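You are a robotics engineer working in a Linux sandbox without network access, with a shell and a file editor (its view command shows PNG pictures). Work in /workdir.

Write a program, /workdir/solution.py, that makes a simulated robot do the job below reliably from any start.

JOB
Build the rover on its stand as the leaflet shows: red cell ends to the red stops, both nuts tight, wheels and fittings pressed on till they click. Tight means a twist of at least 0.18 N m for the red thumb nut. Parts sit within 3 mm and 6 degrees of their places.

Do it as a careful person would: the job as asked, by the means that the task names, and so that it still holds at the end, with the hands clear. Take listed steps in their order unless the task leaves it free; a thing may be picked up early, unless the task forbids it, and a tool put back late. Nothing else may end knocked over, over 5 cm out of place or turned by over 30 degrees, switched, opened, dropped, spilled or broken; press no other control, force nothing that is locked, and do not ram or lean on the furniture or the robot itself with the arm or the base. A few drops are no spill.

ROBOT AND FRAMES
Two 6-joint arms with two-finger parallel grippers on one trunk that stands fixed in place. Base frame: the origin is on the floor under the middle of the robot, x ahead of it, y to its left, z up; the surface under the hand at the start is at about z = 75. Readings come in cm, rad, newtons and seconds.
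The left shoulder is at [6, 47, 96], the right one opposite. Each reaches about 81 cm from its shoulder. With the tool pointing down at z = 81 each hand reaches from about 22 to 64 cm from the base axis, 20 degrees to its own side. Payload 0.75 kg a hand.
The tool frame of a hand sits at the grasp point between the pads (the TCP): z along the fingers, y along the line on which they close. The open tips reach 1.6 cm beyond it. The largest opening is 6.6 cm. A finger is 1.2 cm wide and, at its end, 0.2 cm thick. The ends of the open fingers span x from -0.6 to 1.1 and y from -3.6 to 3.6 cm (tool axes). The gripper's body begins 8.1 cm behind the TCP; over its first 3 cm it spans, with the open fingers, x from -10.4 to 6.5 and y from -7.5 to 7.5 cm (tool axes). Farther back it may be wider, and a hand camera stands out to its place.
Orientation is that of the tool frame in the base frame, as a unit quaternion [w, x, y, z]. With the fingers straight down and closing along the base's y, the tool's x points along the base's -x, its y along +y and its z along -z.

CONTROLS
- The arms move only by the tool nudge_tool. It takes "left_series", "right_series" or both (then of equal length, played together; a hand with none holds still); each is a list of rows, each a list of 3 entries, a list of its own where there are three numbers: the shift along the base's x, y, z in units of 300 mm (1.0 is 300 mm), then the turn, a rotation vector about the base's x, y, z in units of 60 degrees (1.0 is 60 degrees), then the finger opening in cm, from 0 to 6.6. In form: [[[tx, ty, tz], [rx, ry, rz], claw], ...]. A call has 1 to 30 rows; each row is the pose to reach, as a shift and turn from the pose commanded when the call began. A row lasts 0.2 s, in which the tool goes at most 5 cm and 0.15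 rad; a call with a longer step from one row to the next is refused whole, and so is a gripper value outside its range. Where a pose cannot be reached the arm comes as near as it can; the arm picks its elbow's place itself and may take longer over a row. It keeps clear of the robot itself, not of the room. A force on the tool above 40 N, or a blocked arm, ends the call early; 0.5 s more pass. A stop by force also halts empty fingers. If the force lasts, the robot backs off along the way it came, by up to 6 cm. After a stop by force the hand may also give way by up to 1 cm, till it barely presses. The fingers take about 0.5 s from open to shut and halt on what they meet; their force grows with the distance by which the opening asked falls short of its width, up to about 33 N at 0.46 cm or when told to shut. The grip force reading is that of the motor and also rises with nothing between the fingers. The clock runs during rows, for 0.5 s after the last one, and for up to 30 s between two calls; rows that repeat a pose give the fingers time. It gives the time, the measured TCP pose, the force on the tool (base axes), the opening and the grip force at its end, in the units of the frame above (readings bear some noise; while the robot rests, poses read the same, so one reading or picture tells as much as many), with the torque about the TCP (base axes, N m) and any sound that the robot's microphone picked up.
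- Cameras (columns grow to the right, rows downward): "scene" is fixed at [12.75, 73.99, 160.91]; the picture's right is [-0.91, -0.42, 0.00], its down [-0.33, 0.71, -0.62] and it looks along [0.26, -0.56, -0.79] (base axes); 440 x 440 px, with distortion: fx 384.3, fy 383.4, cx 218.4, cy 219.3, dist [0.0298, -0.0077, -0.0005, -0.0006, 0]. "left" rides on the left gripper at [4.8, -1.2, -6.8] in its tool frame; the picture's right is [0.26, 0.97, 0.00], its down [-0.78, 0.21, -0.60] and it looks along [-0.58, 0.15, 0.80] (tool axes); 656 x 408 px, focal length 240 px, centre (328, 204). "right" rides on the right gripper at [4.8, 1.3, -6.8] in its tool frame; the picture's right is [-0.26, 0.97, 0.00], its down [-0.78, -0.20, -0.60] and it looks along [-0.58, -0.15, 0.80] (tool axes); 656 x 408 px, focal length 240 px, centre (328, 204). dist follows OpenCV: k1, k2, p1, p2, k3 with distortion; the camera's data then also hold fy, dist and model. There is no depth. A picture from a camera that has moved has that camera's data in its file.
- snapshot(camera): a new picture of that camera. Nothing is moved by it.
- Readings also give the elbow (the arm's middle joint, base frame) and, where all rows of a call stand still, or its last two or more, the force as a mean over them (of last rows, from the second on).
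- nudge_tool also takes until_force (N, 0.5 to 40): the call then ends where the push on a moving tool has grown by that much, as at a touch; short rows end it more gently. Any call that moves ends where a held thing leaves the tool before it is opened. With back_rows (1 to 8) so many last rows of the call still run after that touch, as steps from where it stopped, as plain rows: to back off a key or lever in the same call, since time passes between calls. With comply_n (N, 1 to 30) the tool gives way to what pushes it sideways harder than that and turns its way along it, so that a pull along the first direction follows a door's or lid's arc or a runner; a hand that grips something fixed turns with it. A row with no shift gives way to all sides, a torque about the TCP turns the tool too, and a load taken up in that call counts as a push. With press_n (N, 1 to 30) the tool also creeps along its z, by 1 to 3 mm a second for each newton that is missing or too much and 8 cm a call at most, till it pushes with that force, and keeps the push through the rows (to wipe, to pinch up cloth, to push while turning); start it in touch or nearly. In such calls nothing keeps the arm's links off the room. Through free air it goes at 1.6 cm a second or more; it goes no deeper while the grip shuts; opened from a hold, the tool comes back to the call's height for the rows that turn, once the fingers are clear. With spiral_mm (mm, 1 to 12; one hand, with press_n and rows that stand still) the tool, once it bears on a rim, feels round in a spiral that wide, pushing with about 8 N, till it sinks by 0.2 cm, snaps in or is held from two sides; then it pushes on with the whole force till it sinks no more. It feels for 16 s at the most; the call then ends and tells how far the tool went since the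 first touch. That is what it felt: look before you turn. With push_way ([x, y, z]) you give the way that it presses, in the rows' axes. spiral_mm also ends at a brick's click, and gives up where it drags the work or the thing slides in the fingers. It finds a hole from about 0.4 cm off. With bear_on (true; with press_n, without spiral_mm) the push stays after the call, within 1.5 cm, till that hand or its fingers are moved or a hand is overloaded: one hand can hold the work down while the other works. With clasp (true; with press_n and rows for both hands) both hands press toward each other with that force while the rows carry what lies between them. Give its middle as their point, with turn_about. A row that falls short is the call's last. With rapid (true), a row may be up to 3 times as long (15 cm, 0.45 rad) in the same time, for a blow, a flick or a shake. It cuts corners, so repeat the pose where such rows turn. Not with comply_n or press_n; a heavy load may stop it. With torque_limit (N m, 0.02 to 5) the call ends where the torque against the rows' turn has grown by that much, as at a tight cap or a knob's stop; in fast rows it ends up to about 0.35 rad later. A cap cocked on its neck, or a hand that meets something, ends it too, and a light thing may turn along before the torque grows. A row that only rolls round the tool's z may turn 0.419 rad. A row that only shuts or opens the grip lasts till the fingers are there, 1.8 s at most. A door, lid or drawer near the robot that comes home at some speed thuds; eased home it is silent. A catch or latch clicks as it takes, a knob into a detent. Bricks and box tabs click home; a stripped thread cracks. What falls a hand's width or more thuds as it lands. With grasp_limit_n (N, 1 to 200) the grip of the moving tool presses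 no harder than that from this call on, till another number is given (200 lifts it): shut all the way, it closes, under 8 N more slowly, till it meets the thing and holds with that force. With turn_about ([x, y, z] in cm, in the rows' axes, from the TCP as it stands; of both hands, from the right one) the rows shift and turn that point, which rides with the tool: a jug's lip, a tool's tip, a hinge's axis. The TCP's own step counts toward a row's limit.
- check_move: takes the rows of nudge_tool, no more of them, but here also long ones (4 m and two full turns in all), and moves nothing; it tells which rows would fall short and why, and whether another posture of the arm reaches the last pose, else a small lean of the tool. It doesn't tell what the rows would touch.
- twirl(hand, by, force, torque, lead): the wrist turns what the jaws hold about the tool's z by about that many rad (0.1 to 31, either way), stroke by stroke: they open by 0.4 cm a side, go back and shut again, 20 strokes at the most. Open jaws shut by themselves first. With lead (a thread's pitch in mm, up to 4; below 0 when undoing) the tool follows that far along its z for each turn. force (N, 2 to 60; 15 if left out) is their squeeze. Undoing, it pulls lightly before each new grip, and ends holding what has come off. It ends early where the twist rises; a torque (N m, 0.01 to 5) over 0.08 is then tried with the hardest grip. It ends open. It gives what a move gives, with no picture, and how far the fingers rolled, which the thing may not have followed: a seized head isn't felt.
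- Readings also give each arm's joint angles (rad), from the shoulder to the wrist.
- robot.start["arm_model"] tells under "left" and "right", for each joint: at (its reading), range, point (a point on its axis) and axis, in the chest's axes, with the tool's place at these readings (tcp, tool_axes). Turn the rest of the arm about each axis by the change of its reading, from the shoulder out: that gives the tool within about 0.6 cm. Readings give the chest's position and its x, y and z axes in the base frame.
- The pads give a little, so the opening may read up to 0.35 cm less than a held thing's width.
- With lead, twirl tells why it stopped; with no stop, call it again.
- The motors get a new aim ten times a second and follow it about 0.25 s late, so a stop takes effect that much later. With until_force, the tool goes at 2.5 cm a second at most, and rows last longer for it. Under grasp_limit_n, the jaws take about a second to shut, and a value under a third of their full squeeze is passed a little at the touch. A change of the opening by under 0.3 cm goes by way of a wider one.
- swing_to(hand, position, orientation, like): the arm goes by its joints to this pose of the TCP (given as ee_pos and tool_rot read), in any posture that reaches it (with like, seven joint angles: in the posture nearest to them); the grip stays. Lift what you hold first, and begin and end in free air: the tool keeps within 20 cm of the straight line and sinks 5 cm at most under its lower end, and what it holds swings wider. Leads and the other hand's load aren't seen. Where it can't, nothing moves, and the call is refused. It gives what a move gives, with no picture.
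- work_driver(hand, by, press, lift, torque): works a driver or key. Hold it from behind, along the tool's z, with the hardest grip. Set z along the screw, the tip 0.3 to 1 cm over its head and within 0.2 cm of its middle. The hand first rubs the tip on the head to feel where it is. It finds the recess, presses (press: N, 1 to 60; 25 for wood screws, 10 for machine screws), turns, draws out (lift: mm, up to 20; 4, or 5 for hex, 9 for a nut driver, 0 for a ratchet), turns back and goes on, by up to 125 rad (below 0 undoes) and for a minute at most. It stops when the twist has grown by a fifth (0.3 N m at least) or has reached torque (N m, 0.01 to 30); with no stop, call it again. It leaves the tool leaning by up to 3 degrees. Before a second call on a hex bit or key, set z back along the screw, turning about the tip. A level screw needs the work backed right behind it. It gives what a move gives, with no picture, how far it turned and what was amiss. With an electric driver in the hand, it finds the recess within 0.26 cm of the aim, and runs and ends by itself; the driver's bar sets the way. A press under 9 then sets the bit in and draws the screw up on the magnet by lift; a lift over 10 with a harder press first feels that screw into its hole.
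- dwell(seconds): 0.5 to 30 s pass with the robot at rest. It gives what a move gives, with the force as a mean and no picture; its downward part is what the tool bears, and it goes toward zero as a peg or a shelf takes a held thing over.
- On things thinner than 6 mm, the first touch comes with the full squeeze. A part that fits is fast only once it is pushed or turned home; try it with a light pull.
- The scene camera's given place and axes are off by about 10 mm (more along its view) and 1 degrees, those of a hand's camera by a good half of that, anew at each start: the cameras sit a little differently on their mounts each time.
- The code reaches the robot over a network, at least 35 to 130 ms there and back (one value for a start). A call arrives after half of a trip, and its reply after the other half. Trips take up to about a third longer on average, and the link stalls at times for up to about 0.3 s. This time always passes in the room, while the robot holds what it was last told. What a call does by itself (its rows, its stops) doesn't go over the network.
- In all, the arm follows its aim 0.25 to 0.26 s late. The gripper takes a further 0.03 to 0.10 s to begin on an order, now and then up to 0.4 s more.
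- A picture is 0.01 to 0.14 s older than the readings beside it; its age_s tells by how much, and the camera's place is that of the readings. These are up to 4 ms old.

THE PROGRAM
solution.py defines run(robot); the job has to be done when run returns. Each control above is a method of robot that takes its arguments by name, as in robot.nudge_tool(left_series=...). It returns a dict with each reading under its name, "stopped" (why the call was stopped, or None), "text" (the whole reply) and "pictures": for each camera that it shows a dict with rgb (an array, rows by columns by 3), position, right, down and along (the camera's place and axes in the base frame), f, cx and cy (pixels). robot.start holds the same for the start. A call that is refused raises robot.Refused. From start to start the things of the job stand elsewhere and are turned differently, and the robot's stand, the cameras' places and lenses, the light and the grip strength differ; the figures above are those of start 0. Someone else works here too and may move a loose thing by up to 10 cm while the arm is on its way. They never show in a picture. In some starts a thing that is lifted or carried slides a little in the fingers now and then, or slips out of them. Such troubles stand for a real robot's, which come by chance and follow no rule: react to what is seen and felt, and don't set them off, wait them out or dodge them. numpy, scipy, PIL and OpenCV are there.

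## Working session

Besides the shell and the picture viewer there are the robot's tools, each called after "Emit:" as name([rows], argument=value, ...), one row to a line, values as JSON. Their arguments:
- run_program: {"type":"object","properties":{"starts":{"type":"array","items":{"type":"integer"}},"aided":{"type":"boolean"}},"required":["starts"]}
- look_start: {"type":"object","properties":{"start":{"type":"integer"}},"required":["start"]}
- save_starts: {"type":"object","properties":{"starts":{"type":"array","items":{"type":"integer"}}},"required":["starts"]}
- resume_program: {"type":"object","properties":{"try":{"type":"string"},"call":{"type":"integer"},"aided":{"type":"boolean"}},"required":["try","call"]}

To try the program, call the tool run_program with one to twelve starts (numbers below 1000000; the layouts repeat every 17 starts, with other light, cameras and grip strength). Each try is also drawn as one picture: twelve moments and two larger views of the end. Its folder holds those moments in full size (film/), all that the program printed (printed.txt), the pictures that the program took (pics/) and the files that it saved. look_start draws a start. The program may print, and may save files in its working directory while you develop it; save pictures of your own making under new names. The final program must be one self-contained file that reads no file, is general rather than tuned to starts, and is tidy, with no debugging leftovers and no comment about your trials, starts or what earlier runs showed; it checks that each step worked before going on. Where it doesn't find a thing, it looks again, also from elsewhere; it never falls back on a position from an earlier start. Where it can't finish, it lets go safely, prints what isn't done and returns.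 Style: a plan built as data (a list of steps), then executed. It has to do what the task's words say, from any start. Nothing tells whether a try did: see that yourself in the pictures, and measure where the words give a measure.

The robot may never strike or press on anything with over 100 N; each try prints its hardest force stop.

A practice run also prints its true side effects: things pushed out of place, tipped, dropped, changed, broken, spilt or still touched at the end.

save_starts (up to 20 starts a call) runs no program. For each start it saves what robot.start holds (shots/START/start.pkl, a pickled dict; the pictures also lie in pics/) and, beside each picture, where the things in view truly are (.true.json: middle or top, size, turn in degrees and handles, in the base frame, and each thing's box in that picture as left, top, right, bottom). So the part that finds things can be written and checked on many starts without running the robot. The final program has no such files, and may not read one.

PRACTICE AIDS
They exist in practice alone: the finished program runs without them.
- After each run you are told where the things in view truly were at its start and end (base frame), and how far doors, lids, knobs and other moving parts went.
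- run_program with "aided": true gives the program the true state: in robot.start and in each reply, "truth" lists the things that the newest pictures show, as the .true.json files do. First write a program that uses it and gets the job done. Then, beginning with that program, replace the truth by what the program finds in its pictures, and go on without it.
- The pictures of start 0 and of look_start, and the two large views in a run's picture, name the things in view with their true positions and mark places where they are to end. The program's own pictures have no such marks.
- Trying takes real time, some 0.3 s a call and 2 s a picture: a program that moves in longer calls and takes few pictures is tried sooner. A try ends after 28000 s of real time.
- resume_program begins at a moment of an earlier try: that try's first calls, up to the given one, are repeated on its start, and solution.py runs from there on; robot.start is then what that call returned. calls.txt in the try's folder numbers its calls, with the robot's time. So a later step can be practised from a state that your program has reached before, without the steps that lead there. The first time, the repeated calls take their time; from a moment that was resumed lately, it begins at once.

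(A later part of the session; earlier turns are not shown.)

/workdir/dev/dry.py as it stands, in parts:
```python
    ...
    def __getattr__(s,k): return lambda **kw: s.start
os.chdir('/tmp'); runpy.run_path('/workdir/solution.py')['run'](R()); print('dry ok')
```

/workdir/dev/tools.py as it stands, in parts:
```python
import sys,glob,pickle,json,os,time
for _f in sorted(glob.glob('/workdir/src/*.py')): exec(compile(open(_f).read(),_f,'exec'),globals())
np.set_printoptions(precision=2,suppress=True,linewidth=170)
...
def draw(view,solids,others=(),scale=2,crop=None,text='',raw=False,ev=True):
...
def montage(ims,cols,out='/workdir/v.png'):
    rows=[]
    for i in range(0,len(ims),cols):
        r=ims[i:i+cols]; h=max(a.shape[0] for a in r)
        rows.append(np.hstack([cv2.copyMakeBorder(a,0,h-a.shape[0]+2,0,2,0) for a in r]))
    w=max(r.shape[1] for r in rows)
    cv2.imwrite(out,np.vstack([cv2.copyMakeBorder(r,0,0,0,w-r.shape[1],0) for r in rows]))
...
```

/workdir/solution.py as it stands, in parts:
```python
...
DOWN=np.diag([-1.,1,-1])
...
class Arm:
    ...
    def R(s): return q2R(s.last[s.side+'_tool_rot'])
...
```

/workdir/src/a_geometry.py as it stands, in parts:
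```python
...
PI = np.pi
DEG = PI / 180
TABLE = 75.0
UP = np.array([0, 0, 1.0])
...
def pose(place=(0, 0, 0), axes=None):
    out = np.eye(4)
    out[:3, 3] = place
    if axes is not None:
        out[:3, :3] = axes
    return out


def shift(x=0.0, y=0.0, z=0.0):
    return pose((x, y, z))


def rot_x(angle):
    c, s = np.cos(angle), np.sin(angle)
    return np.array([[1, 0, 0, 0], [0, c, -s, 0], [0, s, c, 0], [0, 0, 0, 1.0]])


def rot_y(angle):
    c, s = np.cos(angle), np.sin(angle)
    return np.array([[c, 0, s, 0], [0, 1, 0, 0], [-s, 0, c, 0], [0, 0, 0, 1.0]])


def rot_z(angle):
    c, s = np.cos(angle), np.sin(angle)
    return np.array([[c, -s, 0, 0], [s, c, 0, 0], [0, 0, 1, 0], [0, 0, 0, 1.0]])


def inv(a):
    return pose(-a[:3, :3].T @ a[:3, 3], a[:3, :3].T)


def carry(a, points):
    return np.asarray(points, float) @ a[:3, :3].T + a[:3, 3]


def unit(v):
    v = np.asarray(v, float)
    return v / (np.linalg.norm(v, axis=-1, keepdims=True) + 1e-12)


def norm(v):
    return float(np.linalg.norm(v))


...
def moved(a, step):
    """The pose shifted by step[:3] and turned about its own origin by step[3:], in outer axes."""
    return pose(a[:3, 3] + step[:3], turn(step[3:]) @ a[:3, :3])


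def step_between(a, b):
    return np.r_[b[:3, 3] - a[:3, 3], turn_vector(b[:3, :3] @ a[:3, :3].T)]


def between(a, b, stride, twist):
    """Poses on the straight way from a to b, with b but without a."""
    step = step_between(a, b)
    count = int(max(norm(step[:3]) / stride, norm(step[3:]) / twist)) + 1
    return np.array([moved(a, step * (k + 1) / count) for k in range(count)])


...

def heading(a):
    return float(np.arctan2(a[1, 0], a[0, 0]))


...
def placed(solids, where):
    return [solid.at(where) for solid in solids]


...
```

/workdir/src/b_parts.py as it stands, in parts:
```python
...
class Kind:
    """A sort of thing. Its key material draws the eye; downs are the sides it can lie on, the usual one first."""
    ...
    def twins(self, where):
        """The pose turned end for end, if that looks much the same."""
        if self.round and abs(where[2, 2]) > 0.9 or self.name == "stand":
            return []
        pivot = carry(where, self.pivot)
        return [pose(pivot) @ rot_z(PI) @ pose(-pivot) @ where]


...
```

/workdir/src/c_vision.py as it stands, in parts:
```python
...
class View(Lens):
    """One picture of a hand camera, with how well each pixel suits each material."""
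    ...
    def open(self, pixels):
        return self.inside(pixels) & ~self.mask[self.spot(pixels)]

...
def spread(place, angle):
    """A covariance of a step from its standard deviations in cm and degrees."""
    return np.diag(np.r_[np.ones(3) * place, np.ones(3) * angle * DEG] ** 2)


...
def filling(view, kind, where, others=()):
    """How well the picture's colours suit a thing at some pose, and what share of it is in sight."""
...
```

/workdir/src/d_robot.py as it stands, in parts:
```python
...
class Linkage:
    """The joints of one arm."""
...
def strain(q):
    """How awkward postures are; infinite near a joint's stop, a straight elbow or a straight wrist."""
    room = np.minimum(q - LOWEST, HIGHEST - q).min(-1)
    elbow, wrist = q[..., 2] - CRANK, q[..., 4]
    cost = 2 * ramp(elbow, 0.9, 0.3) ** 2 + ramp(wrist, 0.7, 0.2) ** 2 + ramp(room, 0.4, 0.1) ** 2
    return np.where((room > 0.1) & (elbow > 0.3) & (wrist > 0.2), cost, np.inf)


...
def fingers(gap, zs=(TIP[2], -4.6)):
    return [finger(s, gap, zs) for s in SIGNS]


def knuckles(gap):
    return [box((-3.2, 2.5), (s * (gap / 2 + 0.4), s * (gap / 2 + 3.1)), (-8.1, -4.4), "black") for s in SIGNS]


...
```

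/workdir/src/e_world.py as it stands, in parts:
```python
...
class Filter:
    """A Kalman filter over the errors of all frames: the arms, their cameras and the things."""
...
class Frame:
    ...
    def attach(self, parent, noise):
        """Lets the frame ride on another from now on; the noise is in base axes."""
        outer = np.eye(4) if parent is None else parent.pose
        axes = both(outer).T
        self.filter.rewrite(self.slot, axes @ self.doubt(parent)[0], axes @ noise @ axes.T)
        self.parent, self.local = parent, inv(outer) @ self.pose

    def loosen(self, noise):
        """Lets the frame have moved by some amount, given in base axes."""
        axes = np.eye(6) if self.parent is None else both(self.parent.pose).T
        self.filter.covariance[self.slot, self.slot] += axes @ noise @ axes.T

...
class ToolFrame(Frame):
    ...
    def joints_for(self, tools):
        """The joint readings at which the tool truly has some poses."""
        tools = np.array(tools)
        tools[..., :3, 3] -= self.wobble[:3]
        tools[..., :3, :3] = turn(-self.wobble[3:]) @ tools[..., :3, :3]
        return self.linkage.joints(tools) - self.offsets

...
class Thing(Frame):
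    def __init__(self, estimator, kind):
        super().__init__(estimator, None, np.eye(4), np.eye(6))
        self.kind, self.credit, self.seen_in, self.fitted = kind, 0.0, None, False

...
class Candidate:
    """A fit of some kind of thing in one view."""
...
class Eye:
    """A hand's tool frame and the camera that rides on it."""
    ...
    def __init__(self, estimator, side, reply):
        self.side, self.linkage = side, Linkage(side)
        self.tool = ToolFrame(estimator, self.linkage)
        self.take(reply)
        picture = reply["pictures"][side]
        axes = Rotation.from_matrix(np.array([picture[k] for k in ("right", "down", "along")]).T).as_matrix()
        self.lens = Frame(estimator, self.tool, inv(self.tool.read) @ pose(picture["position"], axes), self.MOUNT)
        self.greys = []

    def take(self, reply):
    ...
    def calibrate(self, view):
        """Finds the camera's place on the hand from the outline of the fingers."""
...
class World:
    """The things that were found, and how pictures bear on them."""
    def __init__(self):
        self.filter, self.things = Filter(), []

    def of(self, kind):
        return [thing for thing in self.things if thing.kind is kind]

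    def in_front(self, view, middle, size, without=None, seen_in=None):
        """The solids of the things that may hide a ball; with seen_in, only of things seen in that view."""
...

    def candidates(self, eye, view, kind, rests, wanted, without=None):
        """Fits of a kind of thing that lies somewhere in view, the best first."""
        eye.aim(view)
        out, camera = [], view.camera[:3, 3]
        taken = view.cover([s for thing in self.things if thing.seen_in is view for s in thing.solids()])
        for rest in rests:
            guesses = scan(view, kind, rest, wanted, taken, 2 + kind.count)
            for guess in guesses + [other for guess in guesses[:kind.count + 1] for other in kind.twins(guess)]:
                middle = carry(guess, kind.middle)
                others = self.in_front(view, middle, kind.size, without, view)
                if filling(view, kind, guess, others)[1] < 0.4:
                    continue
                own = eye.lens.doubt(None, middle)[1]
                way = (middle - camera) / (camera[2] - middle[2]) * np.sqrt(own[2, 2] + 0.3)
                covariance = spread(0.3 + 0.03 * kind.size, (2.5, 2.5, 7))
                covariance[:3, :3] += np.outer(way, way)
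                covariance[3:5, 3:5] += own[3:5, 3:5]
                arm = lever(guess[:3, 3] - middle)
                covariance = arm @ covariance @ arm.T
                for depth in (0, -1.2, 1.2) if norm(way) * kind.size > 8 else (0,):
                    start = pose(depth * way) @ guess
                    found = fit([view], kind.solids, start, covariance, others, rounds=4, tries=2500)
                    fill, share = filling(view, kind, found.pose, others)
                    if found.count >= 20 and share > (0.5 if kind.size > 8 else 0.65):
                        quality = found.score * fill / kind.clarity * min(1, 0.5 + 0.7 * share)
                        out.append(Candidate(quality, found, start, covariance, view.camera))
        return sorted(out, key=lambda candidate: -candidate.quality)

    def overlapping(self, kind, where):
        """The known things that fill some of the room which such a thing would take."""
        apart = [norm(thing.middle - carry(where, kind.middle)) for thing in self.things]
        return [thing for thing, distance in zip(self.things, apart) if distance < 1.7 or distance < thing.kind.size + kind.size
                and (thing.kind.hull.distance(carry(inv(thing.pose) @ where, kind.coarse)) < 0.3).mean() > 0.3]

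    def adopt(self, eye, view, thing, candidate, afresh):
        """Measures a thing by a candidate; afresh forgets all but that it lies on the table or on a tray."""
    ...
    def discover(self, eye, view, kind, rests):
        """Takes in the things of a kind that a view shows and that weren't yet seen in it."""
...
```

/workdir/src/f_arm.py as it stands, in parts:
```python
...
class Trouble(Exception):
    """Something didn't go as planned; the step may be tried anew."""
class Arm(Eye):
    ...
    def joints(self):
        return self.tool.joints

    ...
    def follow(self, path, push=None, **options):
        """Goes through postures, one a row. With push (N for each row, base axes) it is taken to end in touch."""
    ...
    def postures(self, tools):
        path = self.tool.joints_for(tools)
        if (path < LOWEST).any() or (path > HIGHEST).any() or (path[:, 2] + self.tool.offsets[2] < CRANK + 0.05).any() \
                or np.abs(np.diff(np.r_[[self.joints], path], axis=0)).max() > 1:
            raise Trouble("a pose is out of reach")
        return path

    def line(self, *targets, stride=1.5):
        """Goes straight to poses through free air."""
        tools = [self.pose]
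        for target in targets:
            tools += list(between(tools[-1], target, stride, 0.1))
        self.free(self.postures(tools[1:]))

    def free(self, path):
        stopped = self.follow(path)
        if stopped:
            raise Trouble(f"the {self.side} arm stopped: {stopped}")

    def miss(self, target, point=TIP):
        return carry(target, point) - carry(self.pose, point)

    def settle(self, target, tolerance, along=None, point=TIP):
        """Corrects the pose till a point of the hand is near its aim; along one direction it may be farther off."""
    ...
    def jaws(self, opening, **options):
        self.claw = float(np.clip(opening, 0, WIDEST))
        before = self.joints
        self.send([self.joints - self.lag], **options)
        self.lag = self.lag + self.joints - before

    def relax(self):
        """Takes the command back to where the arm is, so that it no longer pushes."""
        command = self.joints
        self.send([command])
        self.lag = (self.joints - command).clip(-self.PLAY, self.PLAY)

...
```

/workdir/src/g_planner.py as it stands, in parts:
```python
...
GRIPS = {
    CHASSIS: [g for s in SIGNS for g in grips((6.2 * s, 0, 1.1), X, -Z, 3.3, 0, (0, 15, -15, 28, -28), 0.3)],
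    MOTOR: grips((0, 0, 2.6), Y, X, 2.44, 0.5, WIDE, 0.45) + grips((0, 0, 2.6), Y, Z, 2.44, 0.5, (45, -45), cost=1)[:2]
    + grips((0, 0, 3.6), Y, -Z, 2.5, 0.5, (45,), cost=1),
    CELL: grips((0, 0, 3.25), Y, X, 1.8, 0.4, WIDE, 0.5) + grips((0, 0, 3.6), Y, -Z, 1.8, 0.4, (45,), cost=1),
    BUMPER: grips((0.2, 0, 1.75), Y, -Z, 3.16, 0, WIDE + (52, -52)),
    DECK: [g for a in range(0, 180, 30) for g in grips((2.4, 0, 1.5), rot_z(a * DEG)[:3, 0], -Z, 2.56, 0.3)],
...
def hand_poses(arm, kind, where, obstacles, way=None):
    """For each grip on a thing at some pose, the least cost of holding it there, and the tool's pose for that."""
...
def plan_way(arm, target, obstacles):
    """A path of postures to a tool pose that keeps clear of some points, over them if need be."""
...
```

```bash
cd /workdir; sed -i 's/grips((6.2 \* s, 0, 1.1), X, -Z, 3.3, 0, (0, 15, -15, 28, -28), 0.3)/grips((6.2 * s, 0, 1.35), X, -Z, 3.3, 0, (0, 15, -15), 0.3)/; s/grips((0.2, 0, 1.75), Y/grips((0.15, 0, 1.95), Y/' src/g_planner.py
cat > src/h_skills.py <<'E'


# ---------------------------------------------------------------- looking, taking and setting down

PARKED = {"left": pose((30, 52, 104)) @ DOWN, "right": pose((30, -48, 104)) @ DOWN}


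class Workshop:
    """Both arms and the world: finds things, takes them and carries them."""

    def __init__(self, robot):
        self.robot, self.world = robot, World()
        self.arms = {side: Arm(robot, self.world.filter, side) for side in ("left", "right")}
        self.spots = []

    def obstacles(self, near=None, without=None):
        """Points on all that isn't held; close together around some place."""
        out = [np.array([(63.5 + 0.25 * z, y, TABLE + z) for z in range(0, 30) for y in range(12, 60)], float)]
        for thing in self.world.things:
            if thing is not without and all(thing is not arm.held for arm in self.arms.values()):
                out.append(carry(thing.pose, thing.kind.coarse))
                if near is not None and norm(thing.middle - near) < thing.kind.size + 7:
                    fine = carry(thing.pose, thing.kind.fine)
                    out.append(fine[np.linalg.norm(fine - near, axis=1) < 7])
        return np.concatenate(out)

    def travel(self, arm, target, opening=None):
        """Takes a hand to a pose by a clear way, after getting the other one out of the way."""
        for other in self.arms.values():
            if other is not arm and min(norm((other.pose - end)[:2, 3]) for end in (target, arm.pose)) < 36 \
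                    and norm((other.pose - PARKED[other.side])[:3, 3]) > 5:
                other.free(plan_way(other, PARKED[other.side], self.obstacles()))
        path = plan_way(arm, target, self.obstacles())
        arm.claw = arm.claw if opening is None else opening
        arm.free(path)

    def look(self, arm, *first):
        """Takes a picture and measures some things in it; returns it with what came of each."""
        view = arm.snapshot()
        if arm.held is None and arm.gap > 6.4 and arm.calibrations < 5:
            arm.calibrations += arm.calibrate(view) > 0.62
        return view, *[self.world.observe(arm, view, thing) for thing in first]

    def view_from(self, arm, point, distance, slant=10, swing=0):
        """A reachable tool pose from which the camera has a point in its free middle field."""
        away = point - arm.linkage.shoulder
        for lean in range(slant, 70, 6):
            tool = rot_z(np.arctan2(away[1], away[0]) + swing * DEG) @ rot_y((16 - lean) * DEG) @ DOWN
            sight = tool[:3, :3] @ unit([-0.3, -0.13 * arm.linkage.sign, 1])
            tool[:3, 3] = point - distance * sight - tool[:3, :3] @ arm.lens.local[:3, 3]
            if strain(arm.tool.joints_for(tool)) < 2:
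                return tool
        return None

    def sweep(self, arm, tool, kinds, every_rest=False):
        """Looks from a pose: measures the known things and seeks some kinds."""
        self.travel(arm, tool, WIDEST)
        view = self.look(arm)[0]
        for thing in sorted(self.world.things, key=lambda thing: -thing.kind.size):
            self.world.observe(arm, view, thing)
        for kind in kinds:
            self.world.discover(arm, view, kind, range(len(kind.rests) if every_rest else 1))

    def lacking(self, credit=0.0):
        return [kind for kind in KIT if sum(thing.credit > credit for thing in self.world.of(kind)) < kind.count]

    def survey(self):
        """Finds the whole kit."""
        left, right = self.arms.values()
        for arm, x, y, yaw, lean in ((left, 41, 46, 0, -8), (left, 33, 62, 0, -8), (left, 31, 30, -10, -8),
                                     (left, 45, 27, -15, 0), (left, 33, 10, -20, -8), (right, 40, 2, 50, 5),
                                     (right, 42, -10, 10, -8), (right, 31, -16, 10, -8), (right, 53, -22, 10, 8)):
            self.sweep(arm, pose((x, y, 98)) @ rot_z(yaw * DEG) @ rot_y(-lean * DEG) @ DOWN, self.lacking(1.6))
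        for kind in KIT:
            for thing in sorted(self.world.of(kind), key=lambda thing: -thing.credit)[kind.count:]:
                self.world.things.remove(thing)

    def relocate(self, arm, view, thing):
        """Seeks a thing near where it was, lying in any way; tells if it was found."""
        kind, was = thing.kind, thing.middle
        for other in self.world.things:
            if other is not thing and other.seen_in is not view and norm(other.middle - was) < 22:
                self.world.observe(arm, view, other)
        found = self.world.candidates(arm, view, kind, range(len(kind.rests)),
                                      lambda cells: np.linalg.norm((cells - was)[:, :2], axis=1) < 16, thing)
        for candidate in found:
            if candidate.quality > 0.76 and not any(other.seen_in is view for other in self.world.overlapping(kind, candidate.found.pose)):
                self.world.adopt(arm, view, thing, candidate, True)
                return True
        return False

    def recover(self, thing):
        """Finds a thing that isn't where it was, looking from several places."""
        was = thing.middle * [1, 1, 0] + TABLE * UP
        for distance, slant, swing in ((27, 10, 0), (24, 25, 50), (24, 25, -50), (34, 15, 0), (18, 10, 0)):
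            for arm in sorted(self.arms.values(), key=lambda arm: norm(arm.linkage.shoulder - was)):
                tool = self.view_from(arm, was, distance, slant, swing)
                if tool is not None and arm.held is None:
                    self.travel(arm, tool, WIDEST)
                    if self.relocate(arm, self.look(arm)[0], thing):
                        return
                    break
        raise Trouble(f"the {thing.kind.name} isn't to be found")

    def costs(self, kind, where, without, way=None):
        """Costs and tool poses, for each arm and grip, of holding a thing at some pose."""
        middle = carry(where, kind.middle)
        obstacles = self.obstacles(middle, without)
        obstacles = obstacles[np.linalg.norm(obstacles - middle, axis=1) < 30]
        found = [hand_poses(arm, kind, where, obstacles, way) for arm in self.arms.values()]
        return np.concatenate([costs for costs, _ in found]), [tool for _, tools in found for tool in tools]

    def resting_places(self, thing):
        """Poses in which a thing could be set down: where it is, or where others lay."""
        kind, obstacles, out = thing.kind, self.obstacles(without=thing), []
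        level = [rest for rest in kind.rests if rest[2, :3] @ thing.pose[2, :3] > 0.9 or rest is kind.rests[0]]
        for spot in self.spots:
            for rest, k in itertools.product(level, range(1 if kind.round and abs(level[0][2, 2]) > 0.9 else 12)):
                where = pose(spot) @ rot_z(k * PI / 6) @ pose(-carry(rest, kind.middle) * [1, 1, 0]) @ rest
                near = obstacles[np.linalg.norm(obstacles - spot, axis=1) < kind.size + 4]
                if not len(near) or kind.hull.distance(carry(inv(where), near)).min() > 1.0:
                    out.append(where)
        return out

    def route(self, thing, goal_costs):
        """The first leg of the cheapest way to a goal: arm, grip, tool pose, and where to set the thing down, if at all."""
        kind = thing.kind
        costs, tools = self.costs(kind, thing.pose, thing)
        total, relay = costs + goal_costs, None
        if total.min() > 6:
            places = self.resting_places(thing)
            tables = [self.costs(kind, where, thing) for where in places]
            if places:
                table = np.array([entry[0] for entry in tables])
                onward = (table + goal_costs).min(1)
                onward = np.minimum(onward, (table + (table + onward[:, None]).min(0) + 4).min(1))
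                sums = costs + table + onward[:, None] + 2
                if sums.min() < total.min():
                    place = sums.min(1).argmin()
                    total, relay = sums[place], places[place]
        if np.isinf(total.min()):
            raise Trouble(f"no grip takes the {kind.name} to its place")
        k, count = total.argmin(), len(GRIPS[kind])
        return list(self.arms.values())[k // count], GRIPS[kind][k % count], tools[k], relay

    def take(self, thing, arm, grip, tool):
        """Grips and lifts a thing; tells False if a closer look shows that it lies otherwise than planned for."""
        kind, planned = thing.kind, thing.pose
        for back, opening in ((7, WIDEST), (kind.size / 3 + 1.8, max(grip.opening, min(WIDEST, grip.width + 2.5)))):
            aim = self.grip_pose(thing, grip, tool) @ shift(z=-back)
            if back == 7:
                self.travel(arm, self.within_reach(arm, aim), opening)
            else:
                arm.claw = opening
                arm.line(self.within_reach(arm, aim))
            view, seen = self.look(arm, thing)
            if back == 7 and seen:
                self.world.check_ends(arm, view, thing)
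            if not seen and not self.relocate(arm, view, thing):
                self.recover(thing)
                return False
            axes = [2] if kind.round else [0, 1, 2]
            if norm(carry(planned, kind.middle) - thing.middle) > 2.5 or (planned[:3, axes] * thing.pose[:3, axes]).sum(0).min() < 0.985:
                return False
        aim = self.grip_pose(thing, grip, tool)
        arm.claw = grip.opening
        near = aim @ shift(z=-min(back, 2.0))
        arm.line(near)
        arm.settle(near, 0.12, aim[:3, 2])
        arm.line(aim, stride=0.7)
        arm.settle(aim, 0.14)
        self.note_spot(thing)
        arm.jaws(0)
        if abs(arm.gap - grip.width + 0.12) > 0.45:
            arm.jaws(grip.opening)
            arm.line(aim @ shift(z=-4))
            thing.loosen(spread(0.5, 8))
            raise Trouble(f"the fingers missed the {kind.name}")
        thing.attach(arm.tool, spread(0.15, 3))
        arm.held, arm.grip, thing.fitted = thing, grip, False
        arm.line(self.within_reach(arm, shift(z=3.5) @ arm.pose))
        return True

    @staticmethod
    def grip_pose(thing, grip, like):
        """The tool's pose for a grip, turned about a round thing's axis so as to be like another pose."""
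        if not thing.kind.round:
            return thing.pose @ grip.tool
        return nearest_spin(thing.pose, like @ inv(grip.tool)) @ grip.tool

    @staticmethod
    def within_reach(arm, tool):
        """A pose, drawn toward the shoulder as far as the arm needs."""
        inward = unit((arm.linkage.shoulder - tool[:3, 3]) * [1, 1, 0])
        for _ in range(12):
            if arm.tool.joints_for(tool)[2] + arm.tool.offsets[2] > CRANK + 0.22:
                break
            tool = pose(0.4 * inward) @ tool
        return tool

    def note_spot(self, thing):
        """Remembers flat places that become free."""
        if thing.kind in (CHASSIS, MOTOR, CELL) and not thing.taken:
            for x in (-5, 0, 5) if thing.kind is CHASSIS else (0,):
                spot = carry(thing.pose, thing.kind.middle + x * X)
                self.spots.append(np.r_[spot[:2], TABLE + 0.4])
        thing.taken = True

    def check_hold(self, arm, *others):
        """Measures the held thing anew, as it may have slid, and other things with it."""
        thing = arm.held
        if arm.gap < arm.grip.width * 0.5 - 0.2:
            raise Trouble(f"the {thing.kind.name} slipped out")
        view = self.look(arm)[0]
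        seen = [self.world.observe(arm, view, other) for other in others]
        if not self.world.observe(arm, view, thing, spread(0.05, 1)) and not self.world.observe(arm, view, thing, spread(0.3, 7)):
            raise Trouble(f"the {thing.kind.name} isn't seen in the fingers")
        return view, *seen

    def let_go(self, arm, parent=None):
        """Opens the fingers and draws the hand back."""
        thing = arm.held
        arm.jaws(arm.grip.opening)
        thing.attach(parent, spread(0.1, 2))
        arm.held = None
        arm.line(self.within_reach(arm, arm.pose @ shift(z=-4.5)))

    def set_down(self, arm, where):
        thing = arm.held
        tool = hand_poses(arm, thing.kind, where, self.obstacles(carry(where, thing.kind.middle)))[1][GRIPS[thing.kind].index(arm.grip)]
        self.travel(arm, self.within_reach(arm, shift(z=3) @ tool))
        self.check_hold(arm)
        aim = self.hand_for(arm, where, tool)
        arm.line(shift(z=1.2) @ aim)
        arm.line(shift(z=-0.25) @ self.hand_for(arm, where, tool), stride=0.4)
        self.let_go(arm)

    @staticmethod
    def hand_for(arm, where, like):
        """The tool's pose that gives the held thing some pose."""
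        thing = arm.held
        return (nearest_spin(where, like @ thing.local) if thing.kind.round else where) @ inv(thing.local)
E
cat > src/i_plan.py <<'E'


# ---------------------------------------------------------------- building

class Seat:
    """A step of the leaflet: a kind of part, what it sits on and how, and the way and depth of its going in."""

    def __init__(self, name, kind, base, where, depth, force, way=-Z):
        self.name, self.kind, self.base, self.where = name, kind, base, where
        self.depth, self.force, self.way = depth, force, way


def across(x, y, z, side):
    """A pose whose z axis points to one side of the rover."""
    return shift(x, y, z) @ rot_x(-side * PI / 2)


CORNERS = {"front left": (1, 1), "front right": (1, -1), "rear left": (-1, 1), "rear right": (-1, -1)}
PLAN = [
    Seat("chassis", CHASSIS, STAND, np.eye(4), 0.9, 5),
    *[Seat(f"{name} motor", MOTOR, CHASSIS, across(6.2 * a, 0.275 * b, 1.65, b), 1.7, 15) for name, (a, b) in CORNERS.items()],
    Seat("front cell", CELL, CHASSIS, across(2, -3.25, 1.3, 1), 1.5, 15),
    Seat("rear cell", CELL, CHASSIS, across(-2, 3.25, 1.3, -1), 1.5, 15),
    Seat("bumper", BUMPER, CHASSIS, shift(10.5, 0, 0.4), 1.2, 15),
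    Seat("deck", DECK, CHASSIS, shift(z=2.95), 1.0, 5),
    Seat("left nut", NUT, DECK, shift(0, 4.7, 0.3), 0.7, 5),
    Seat("right nut", NUT, DECK, shift(0, -4.7, 0.3), 0.7, 5),
    Seat("sensor", SENSOR, DECK, shift(8.1, 0, 0.48), 0.72, 15),
    Seat("board", BOARD, DECK, shift(-5.42, 0, 0.38), 0.7, 15),
    Seat("antenna", ANTENNA, DECK, shift(-8.27, 4.5, 0.45), 1.0, 15),
    Seat("scanner", LIDAR, DECK, shift(2.4, 0, 1.89), 0.95, 15),
    *[Seat(f"{name} wheel", WHEEL, CHASSIS, across(6.2 * a, 5.85 * b, 1.65, b), 1.25, 15, -b * Y)
      for name, (a, b) in CORNERS.items()],
]


class Builder(Workshop):
    """Fits the parts."""

    def goal(self, seat):
        base = self.world.of(seat.base)[0].pose
        return base @ seat.where, base[:3, :3] @ seat.way

    def goal_costs(self, seat, thing):
        where, way = self.goal(seat)
        return self.costs(seat.kind, where, thing, way)

    def choose(self, seat):
        loose = [thing for thing in self.world.of(seat.kind) if not thing.fitted]
        if not loose:
            raise Trouble(f"no {seat.kind.name} was found")
        return min(loose, key=lambda thing: norm(thing.middle - self.arms["left"].linkage.shoulder))

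    def fetch(self, seat, thing):
        """Gets a thing into a hand that can fit it, setting it down and taking it anew where need be."""
        for _ in range(8):
            arm, grip, tool, relay = self.route(thing, self.goal_costs(seat, thing)[0])
            if self.take(thing, arm, grip, tool):
                if relay is None:
                    return arm
                self.set_down(arm, relay)
        raise Trouble(f"the {seat.kind.name} couldn't be taken")

    def line_up(self, arm, seat):
        """Brings the held thing just short of its seat; returns the tool's pose at which it would be home."""
        thing, base = arm.held, self.world.of(seat.base)[0]
        where, way = self.goal(seat)
        tool = hand_poses(arm, seat.kind, where, self.obstacles(carry(where, seat.kind.middle)), way)[1][GRIPS[seat.kind].index(arm.grip)]
        if tool is None:
            raise Trouble("the hand has no room at the seat")
        self.travel(arm, self.within_reach(arm, pose(-(seat.depth + 2.8) * way) @ self.hand_for(arm, where, tool)))
        for gap in (1.2, 0.4, None):
            if not self.check_hold(arm, base)[1]:
                raise Trouble(f"the {seat.base.name} isn't seen")
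            where, way = self.goal(seat)
            home = self.hand_for(arm, where, tool)
            near = pose(-(seat.depth + (gap or 0.4)) * way) @ home
            if gap:
                arm.line(near, stride=0.8)
            if gap != 1.2:
                arm.settle(near, 0.06, way, carry(thing.local, thing.kind.middle))
        return home, way

    def press_in(self, arm, home, way, force):
        """Pushes the held thing to its seat and bears on it."""
        tools = between(arm.pose, home, 0.3, 0.05)
        path = arm.postures(tools)
        pushes = [0 * way] * len(path) + [force * share * way for share in (0.25, 0.5, 0.75, 1, 1)]
        arm.follow(np.r_[path, [path[-1]] * 5], pushes)

    def mount(self, seat):
        thing = self.choose(seat)
        arm = self.fetch(seat, thing)
        home, way = self.line_up(arm, seat)
        self.press_in(arm, home, way, seat.force)
        arm.relax()
        base = self.world.of(seat.base)[0]
        self.let_go(arm, base)
        self.look(arm, base, thing)
        thing.fitted = True
E
python - <<'E'
s=open('src/e_world.py').read()
s=s.replace("self.kind, self.credit, self.seen_in, self.fitted = kind, 0.0, None, False","self.kind, self.credit, self.seen_in, self.taken, self.fitted = kind, 0.0, None, False, False")
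s=s.replace("        self.greys = []\n","        self.greys, self.calibrations = [], 0\n")
s=s.replace("        self.filter, self.things = Filter(), []\n","        self.filter, self.things, self.log = Filter(), [], []\n")
s=s.replace('''    def candidates(''','''    def check_ends(self, eye, view, thing):
        """Turns a thing end for end if the picture suits that better."""
        eye.aim(view)
        kind, covariance = thing.kind, spread(0.25, 3)
        others, found = self.in_front(view, thing.middle, kind.size, thing), []
        for guess in [thing.pose] + kind.twins(thing.pose):
            result = fit([view], kind.solids, guess, covariance, others)
            quality = result.score * filling(view, kind, result.pose, others)[0] / kind.clarity
            found.append(Candidate(quality, result, guess, covariance, view.camera))
        if found[-1].quality > found[0].quality + 0.04:
            self.adopt(eye, view, thing, found[-1], True)

    def candidates(''')
open('src/e_world.py','w').write(s)
s=open('src/a_geometry.py').read()
s=s.replace('''def heading(a):''','''def nearest_spin(a, b):
    """Pose a, turned about its own z axis to be as like b as it can."""
    own = a[:3, :3].T @ b[:3, :3]
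    return a @ rot_z(np.arctan2(own[1, 0] - own[0, 1], own[0, 0] + own[1, 1]))


def heading(a):''')
open('src/a_geometry.py','w').write(s)
E
cat > dev/hooks.py <<'E'


# ================= development hooks =================
import pickle, sys, os, time, traceback, base64, zlib
np.set_printoptions(precision=2, suppress=True, linewidth=200)
DEV = dict(calls=0, log=open('log.txt', 'w'), pics=[], t0=time.time(), time=0)
def say(*a):
    print('[%d %.0fs]' % (DEV['calls'], DEV['time']), *a, file=DEV['log'], flush=True)
class Spy:
    def __init__(s, r): s.r = r; s.start = r.start; s.Refused = r.Refused
    def __getattr__(s, k):
        def call(**kw):
            out = getattr(s.r, k)(**kw); DEV['calls'] += 1; DEV['time'] = out.get('time_s', DEV['time']); DEV['reply'] = out
            extra = [l for l in out['text'].splitlines() if any(w in l.lower() for w in ('sound', 'click', 'thud', 'short', 'stop', 'crack', 'heard', 'turned', 'rolled'))]
            if out.get('stopped') or extra: say('   !', k, out.get('stopped'), extra)
            with open('replies.pkl', 'ab') as f: pickle.dump((DEV['calls'], k, kw, {a: b for a, b in out.items() if a != 'pictures'}), f)
            return out
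        return call
def wrap_method(cls, name, after):
    old = getattr(cls, name)
    def new(self, *a, **k):
        out = old(self, *a, **k); after(self, out, *a, **k); return out
    setattr(cls, name, new)
_obs = World.observe
def observe(self, eye, view, thing, *a, **k):
    before = inv(eye.pose) @ thing.pose; out = _obs(self, eye, view, thing, *a, **k)
    if out is not None or DEV.get('all'):
        d = step_between(before, inv(eye.pose) @ thing.pose); f, q, share = self.last
        DEV['pics'].append((DEV['calls'], thing.kind.name, out, inv(view.camera) @ f.pose, eye.side))
        if not DEV.get('quiet'): say('  see', thing.kind.name, out, 'q%.2f sh%.2f n%d' % (q, share, f.count), 'd', d[:3], (d[3:] / DEG).round(1))
    return out
World.observe = observe
def _snap(self, view):
    with open('views.pkl', 'ab') as f: pickle.dump((DEV['calls'], self.side, cv2.imencode('.png', view.rgb.clip(0, 255).astype(np.uint8))[1], view.camera, self.pose, self.gap), f)
wrap_method(Arm, 'snapshot', _snap)
wrap_method(Arm, 'jaws', lambda s, o, *a, **k: say('  jaws', s.side, a, 'gap', s.gap))
def _settle(s, o, target, tol, along=None, point=TIP): say('  settled', s.miss(target, point), (step_between(s.pose, target)[3:] / DEG).round(1), 'F', s.force)
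wrap_method(Arm, 'settle', _settle)
wrap_method(Workshop, 'route', lambda s, o, t, g: say('route', t.kind.name, t.middle, o[0].side, 'grip', GRIPS[t.kind].index(o[1]), 'lean %.0f' % np.degrees(np.arccos(-o[2][2, 2])), 'relay', None if o[3] is None else o[3][:3, 3]))
wrap_method(Workshop, 'relocate', lambda s, o, a, v, t: say('relocate', t.kind.name, o, t.middle))
class Pickler(pickle.Pickler):
    def persistent_id(s, o):
        if isinstance(o, Kind): return ('kind', o.name)
        if isinstance(o, Grip): return ('grip', [(k.name, G.index(o)) for k, G in GRIPS.items() if o in G][0])
        if isinstance(o, (Spy, View)): return ('robot' if isinstance(o, Spy) else 'none', 0)
        if isinstance(o, type) and globals().get(o.__name__) is o and o.__module__ == Kind.__module__: return ('class', o.__name__)
class Unpickler(pickle.Unpickler):
    def persistent_load(s, p):
        kinds = {k.name: k for k in globals().values() if isinstance(k, Kind)}
        return {'kind': lambda: kinds[p[1]], 'grip': lambda: GRIPS[kinds[p[1][0]]][p[1][1]], 'robot': lambda: DEV.get('robot'), 'none': lambda: None, 'class': lambda: globals()[p[1]]}[p[0]]()
def save_state(b, tag=''):
    b.world.log = []; b.world.last = None
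    with open('state_%d.pkl' % DEV['calls'], 'wb') as f: Pickler(f).dump(b)
    say('STATE', tag)
def begin(robot):
    DEV['robot'] = Spy(robot)
    if RESUME is None: return Builder(DEV['robot'])
    import io
    DEV['calls'] = RESUME[0]
    return Unpickler(io.BytesIO(zlib.decompress(base64.b64decode(RESUME[1])))).load()
def finish():
    pickle.dump(DEV['pics'], open('fits.pkl', 'wb')); say('END real %.0fs' % (time.time() - DEV['t0']))
def things(b):
    say('things', '; '.join('%s %.1f %s' % (t.kind.name, t.credit, t.middle.round(1)) for t in b.world.things))
def rel(b, seat, thing):
    where, way = b.goal(seat); now = nearest_spin(thing.pose, where) if thing.kind.round else thing.pose
    base = b.world.of(seat.base)[0].pose; d = step_between(inv(base) @ where, inv(base) @ now)
    return 'off seat %s %s' % (base[:3, :3].T @ (thing.middle - carry(where, thing.kind.middle)), (d[3:] / DEG).round(1))
E
cat > dev/build.py <<'E'
# usage: build.py [tail.py [run_folder call]]
import sys,glob,base64,zlib
s=''.join(open(f).read() for f in sorted(glob.glob('/workdir/src/*.py')))
if len(sys.argv)>1:
    res='None' if len(sys.argv)<3 else repr((int(sys.argv[3]),base64.b64encode(zlib.compress(open(f'/workdir/runs/{sys.argv[2]}/state_{sys.argv[3]}.pkl','rb').read())).decode()))
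    s+='\nRESUME = '+res+'\n'+open('/workdir/dev/hooks.py').read()+open(sys.argv[1]).read()
compile(s,'solution.py','exec'); open('/workdir/solution.py','w').write(s)
E
cat > dev/t1.py <<'E'
def run(robot):
    b = begin(robot)
    try:
        if RESUME is None:
            DEV['quiet'] = True; b.survey(); DEV['quiet'] = False; things(b)
        done = sum(t.fitted for t in b.world.things)
        for seat in PLAN[done:LAST]:
            save_state(b, seat.name); thing = b.choose(seat)
            b.mount(seat); say(seat.name, rel(b, seat, thing))
        save_state(b, 'end')
    except Exception:
        say(traceback.format_exc()[-900:])
    finish()
wrap_method(Builder, 'press_in', lambda s, o, arm, home, way, force: say('  pressed', arm.miss(home), (step_between(arm.pose, home)[3:] / DEG).round(1), 'F', arm.force, 'gap', arm.gap))
LAST = 3
E
cat > dev/stub.py <<'E'
# kinematic stand-in with perfect sight, for catching slips in the code and the planning
import runpy,sys,os,pickle,numpy as np,time
os.makedirs('/tmp/stub',exist_ok=True); os.chdir('/tmp/stub')
G={'__name__':'sol'}; exec(compile(open('/workdir/solution.py').read(),'solution.py','exec'),G); globals().update({k:v for k,v in G.items() if k[:2]!='__'})
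class Robot:
    class Refused(Exception): pass
    def __init__(s,n):
        s.start=pickle.load(open(f'/workdir/shots/{n}/start.pkl','rb')); s.r={k:v for k,v in s.start.items()}; s.r['text']=''; s.r['stopped']=None; s.n=0; s.rows=0; s.pics=0
        s.T={k:Linkage(k).tool(np.delete(s.r[k+'_joint angles'],2)) for k in ('left','right')}
    def nudge_tool(s,**kw):
        for side in s.T:
            rows=kw.get(side+'_series')
            if not rows: continue
            assert len(rows)<=30; last=s.T[side]
            for p,w,c in rows:
                T=moved(s.T[side],np.r_[np.array(p)*30,np.array(w)*PI/3]); d=step_between(last,T); assert norm(d[:3])<=5 and (norm(d[3:])<=.15 or norm(d[:3])<1e-6 and norm(d[3:])<.419),d; last=T
            s.T[side]=T; q=Linkage(side).joints(T); s.r[side+'_joint angles']=list(np.insert(q,2,0)); s.r[side+'_ee_pos']=list(T[:3,3])
            s.r[side+'_finger_gap']=c if c>0 else s.width
            s.r['time_s']+=len(rows)*.2+.6
        return dict(s.r)
    def snapshot(s,camera): s.pics+=1; return dict(s.r)
    def __getattr__(s,k): return lambda **kw: dict(s.r)
Arm.PLAY=np.zeros(6); Arm.SAG=np.zeros(6); Arm.STIFFNESS=np.ones(6)*1e9
class V: pass
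def snap(s): s.robot.snapshot(camera=s.side); return V()
Arm.snapshot=snap; Eye.calibrate=lambda s,v:1; World.observe=lambda *a,**k:True; World.check_ends=lambda *a:None; World.discover=lambda *a:None
_take=Workshop.take
def take(s,thing,arm,grip,tool): R.width=grip.width-.1; return _take(s,thing,arm,grip,tool)
Workshop.take=take
_survey=Workshop.survey
def survey(s):
    _survey(s)
    for name,where,credit in LAYOUT:
        k=[k for k in KIT if k.name==name][0]; t=Thing(s.world.filter,k); t.local=where; t.credit=credit; s.world.things.append(t)
    for k in KIT:
        for t in sorted(s.world.of(k),key=lambda t:-t.credit)[k.count:]: s.world.things.remove(t)
Workshop.survey=survey
for n in map(int,sys.argv[1:]):
    LAYOUT=pickle.load(open(f'/tmp/sv{n}.pkl','rb'))[0]; R=Robot(n); t=time.time(); G['run'](R); print(n,'sim %.0fs pics %d cpu %.0fs'%(R.r['time_s'],R.pics,time.time()-t))
E
python dev/build.py dev/t1.py && python dev/stub.py 31; cut -c1-200 /tmp/stub/log.txt | grep -v "settled\|jaws"
```

```text
31 sim 96s pics 27 cpu 1s
[20 29s] things wheel 2.8 [55.2 -9.6 78.5]; wheel 2.6 [55.2 -3.  78.5]; cell 2.0 [42.8 -9.1 76.4]; lidar 2.1 [33.5  6.  77.4]; wheel 3.0 [55.3  3.8 78.5]; wheel 3.8 [55.3 10.6 78.4]; cell 1.5 [48.3 -9
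[20 29s] STATE chassis
[20 29s] route chassis [45.4  70.33 77.47] left grip 1 lean 0 relay None
[35 47s]   pressed [ 0. -0.  0.] [-0. -0.  0.] F [ 0.   0.2 -0.3] gap 3.1999999999999997
[39 50s] chassis off seat [-0. -0. -0.] [-0.  0.  0.]
[39 50s] STATE front left motor
[39 50s] route motor [42.87  9.05 76.41] left grip 0 lean 4 relay None
[55 70s]   pressed [ 0. -0.  0.] [-0. -0.  0.] F [ 0.   0.2 -0.3] gap 2.34
[59 73s] front left motor off seat [-0. -0. -0.] [-0. -0.  0.]
[59 73s] STATE front right motor
[59 73s] route motor [48.29  9.08 76.58] left grip 1 lean 18 relay None
[74 93s]   pressed [ 0. -0.  0.] [-0. -0.  0.] F [ 0.   0.2 -0.3] gap 2.34
[78 96s] front right motor off seat [-0. -0. -0.] [-0.  0.  0.]
[78 96s] STATE end
[78 96s] END real 1s
```

```bash
cd /workdir
mkdir -p dev/sv; cp /tmp/sv*.pkl dev/sv/; sed -i "s#/tmp/sv{n}#/workdir/dev/sv/sv{n}#" dev/stub.py
```

```text
(no output)
```

Emit:
run_program(starts=[2])

```text
start 2: the program ran to its end; ended at 66 s after 30 calls; force stops 0; side effects: rover chassis is still touched; rover chassis does not stay where it was left; picture: runs/011_start2/film.png
truly, at the start (base frame, cm): build stand middle [47.5, 20.0, 76.8], turned -90.0 degrees; orange chassis middle [47.4, 56.3, 77.4], turned -90.0 degrees; blue deck middle [50.6, 37.6, 77.7], turned -158.0 degrees; gear motor middle [48.1, -0.7, 76.6], turned -172.0 degrees; gear motor middle [48.1, -9.9, 76.6], turned -172.0 degrees; gear motor middle [42.7, -0.7, 76.6], turned -172.0 degrees; gear motor middle [42.7, -9.9, 76.6], turned -172.0 degrees; teal cell middle [48.1, -18.9, 76.3], turned -160.0 degrees; teal cell middle [42.7, -18.9, 76.3], turned -160.0 degrees; rover wheel middle [55.1, 0.8, 78.4], turned -103.0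 degrees; rover wheel middle [55.1, -5.9, 78.4], turned -103.0 degrees; rover wheel middle [55.1, -12.6, 78.4], turned -103.0 degrees; rover wheel middle [55.1, -19.3, 78.4], turned -103.0 degrees; red thumb nut middle [28.1, 31.3, 75.8], turned -119.0 degrees; red thumb nut middle [34.9, 13.8, 75.8], turned 72.0 degrees; white bumper middle [32.1, 53.9, 76.7], turned -105.0 degrees
truly, at the end (base frame, cm): build stand middle [47.5, 20.0, 76.8], turned -90.0 degrees; orange chassis middle [46.9, 19.8, 83.0], turned -90.0 degrees; blue deck middle [50.6, 37.6, 77.7], turned -158.0 degrees; gear motor middle [48.1, -0.7, 76.6], turned -172.0 degrees; gear motor middle [48.1, -9.9, 76.6], turned -172.0 degrees; gear motor middle [42.7, -0.7, 76.6], turned -172.0 degrees; gear motor middle [42.7, -9.9, 76.6], turned -172.0 degrees; teal cell middle [48.1, -18.9, 76.3], turned -160.0 degrees; teal cell middle [42.7, -18.9, 76.3], turned -160.0 degrees; rover wheel middle [55.1, 0.8, 78.4], turned -103.0 degrees; rover wheel middle [55.1, -5.9, 78.4], turned -103.0 degrees; rover wheel middle [55.1, -12.6, 78.4], turned -103.0 degrees; rover wheel middle [55.1, -19.3, 78.4], turned -103.0 degrees; red thumb nut middle [28.1, 31.3, 75.8], turned -119.0 degrees; red thumb nut middle [34.9, 13.8, 75.8], turned 72.0 degrees; white bumper middle [32.1, 53.9, 76.7], turned -105.0 degrees
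```

```bash
cd /workdir; cut -c1-700 runs/011_start2/log.txt
cat > dev/show.py <<'E'
# show.py run call [call...] : the pictures of those calls with the fits made in them
exec(open('/workdir/dev/tools.py').read())
def stream(p):
    with open(p,'rb') as f:
        while True:
            try: yield pickle.load(f)
            except EOFError: return
def getview(run,c,V={}):
    if run not in V: V[run]={v[0]:v for v in stream(f'/workdir/runs/{run}/views.pkl')}
    c=min(V[run],key=lambda k:abs(k-c)); _,side,png,cam,tool,gap=V[run][c]
    v=View(dict(rgb=cv2.imdecode(png,1),f=240.2,cx=328,cy=204),cam); v.blockers=placed(fingers(gap)+knuckles(gap),tool); v.tool=tool; v.call=c; v.gap=gap
    return v
KINDS={k.name:k for k in list(globals().values()) if isinstance(k,Kind)}
if __name__=='__main__':
    run=sys.argv[1]; F=pickle.load(open(f'/workdir/runs/{run}/fits.pkl','rb')); ims=[]
    for a in sys.argv[2:]:
        raw=a[-1]=='r'; a=a.strip('r'); c,_,only=a.partition(':'); v=getview(run,int(c))
        last={f[1]+str(np.round(f[3][:3,3]/2)):f for f in F if f[0]==v.call}
        S=[s for f in last.values() if only in f[1] for s in placed(KINDS[f[1]].solids,v.camera@f[3])]
        O=[s for f in last.values() if only not in f[1] for s in placed(KINDS[f[1]].solids,v.camera@f[3])]
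        ims.append(draw(v,S or [box((0,1),(0,1),(0,1),'red')],O,scale=520 if only else 0.8,crop=None if only else [0,0,656,408],text=str(v.call),raw=raw))
    montage(ims,2 if len(ims)<5 else 3)
E
```

```text
[13 39s]    ! nudge_tool None ['right hand out of reach, approached as far as the arm can: row 17 (row 17: the arm is stretched; short by 1.3 cm and 0.017 rad)']
[20 51s] things chassis 3.6 [47.4 54.5 77.4]; deck 3.4 [50.  35.6 77.8]; bumper 2.0 [32.  52.6 76.5]; stand 2.5 [46.3 18.1 76.8]; board 2.2 [33.2  5.4 76. ]; nut 2.3 [27.1 30.1 75.6]; nut 2.2 [33.4 12.3 75.6]; motor 1.9 [46.2 -2.8 76.6]; motor 1.9 [40.8 -2.6 76.5]; sensor 1.9 [41.5  7.9 75.7]; wheel 3.6 [52.8 -1.6 78.6]; wheel 4.5 [53.2 -8.4 78.5]; wheel 5.0 [ 53.6 -15.2  78.3]; wheel 1.8 [52.4  5.2 78.6]; cell 3.4 [ 46.5 -15.1  76.2]; motor 1.5 [40.5 -6.3 76.3]; motor 0.8 [46.  -6.  76.7]; cell 2.6 [ 41.1 -15.4  76.1]; lidar 2.2 [ 40.7 -23.5  76.8]; antenna 2.2 [ 33.3 -18.   79.6]
[20 51s] STATE chassis
[20 51s] route chassis [47.35 54.46 77.38] left grip 0 lean 0 relay None
[22 56s]   see chassis True q1.17 sh0.75 n669 d [-0.08  0.09 -0.17] [ 0.3  0.2 -0.1]
[24 57s]   see chassis True q1.10 sh0.73 n613 d [-0.01 -0.03 -0.05] [ 0.1 -0.   0. ]
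[25 59s]   settled [ 0.06  0.09 -0.03] [ 0.1  0.1 -0.1] F [0.1 0.9 1.7]
[26 60s]   settled [0.06 0.02 0.08] [0.  0.  0.3] F [-0.3 -1.   1.3]
[27 61s]   jaws left (0,) gap 3.31
[30 66s]   see chassis True q0.97 sh0.42 n231 d [-0.02  0.03 -0.04] [ 0.2  0.1 -0. ]
[30 66s] Traceback (most recent call last):
  File "solution.py", line 1835, in run
    b.mount(seat); say(seat.name, rel(b, seat, thing))
    ~~~~~~~^^^^^^
  File "solution.py", line 1750, in mount
    home, way = self.line_up(arm, seat)
                ~~~~~~~~~~~~^^^^^^^^^^^
  File "solution.py", line 1730, in line_up
    raise Trouble(f"the {seat.base.name} isn't seen")
<run_path>.Trouble: the stand isn't seen

[30 66s] END real 94s
```

```bash
cd /workdir; python dev/show.py 011_start2 24 30
```

```text
(no output)
```

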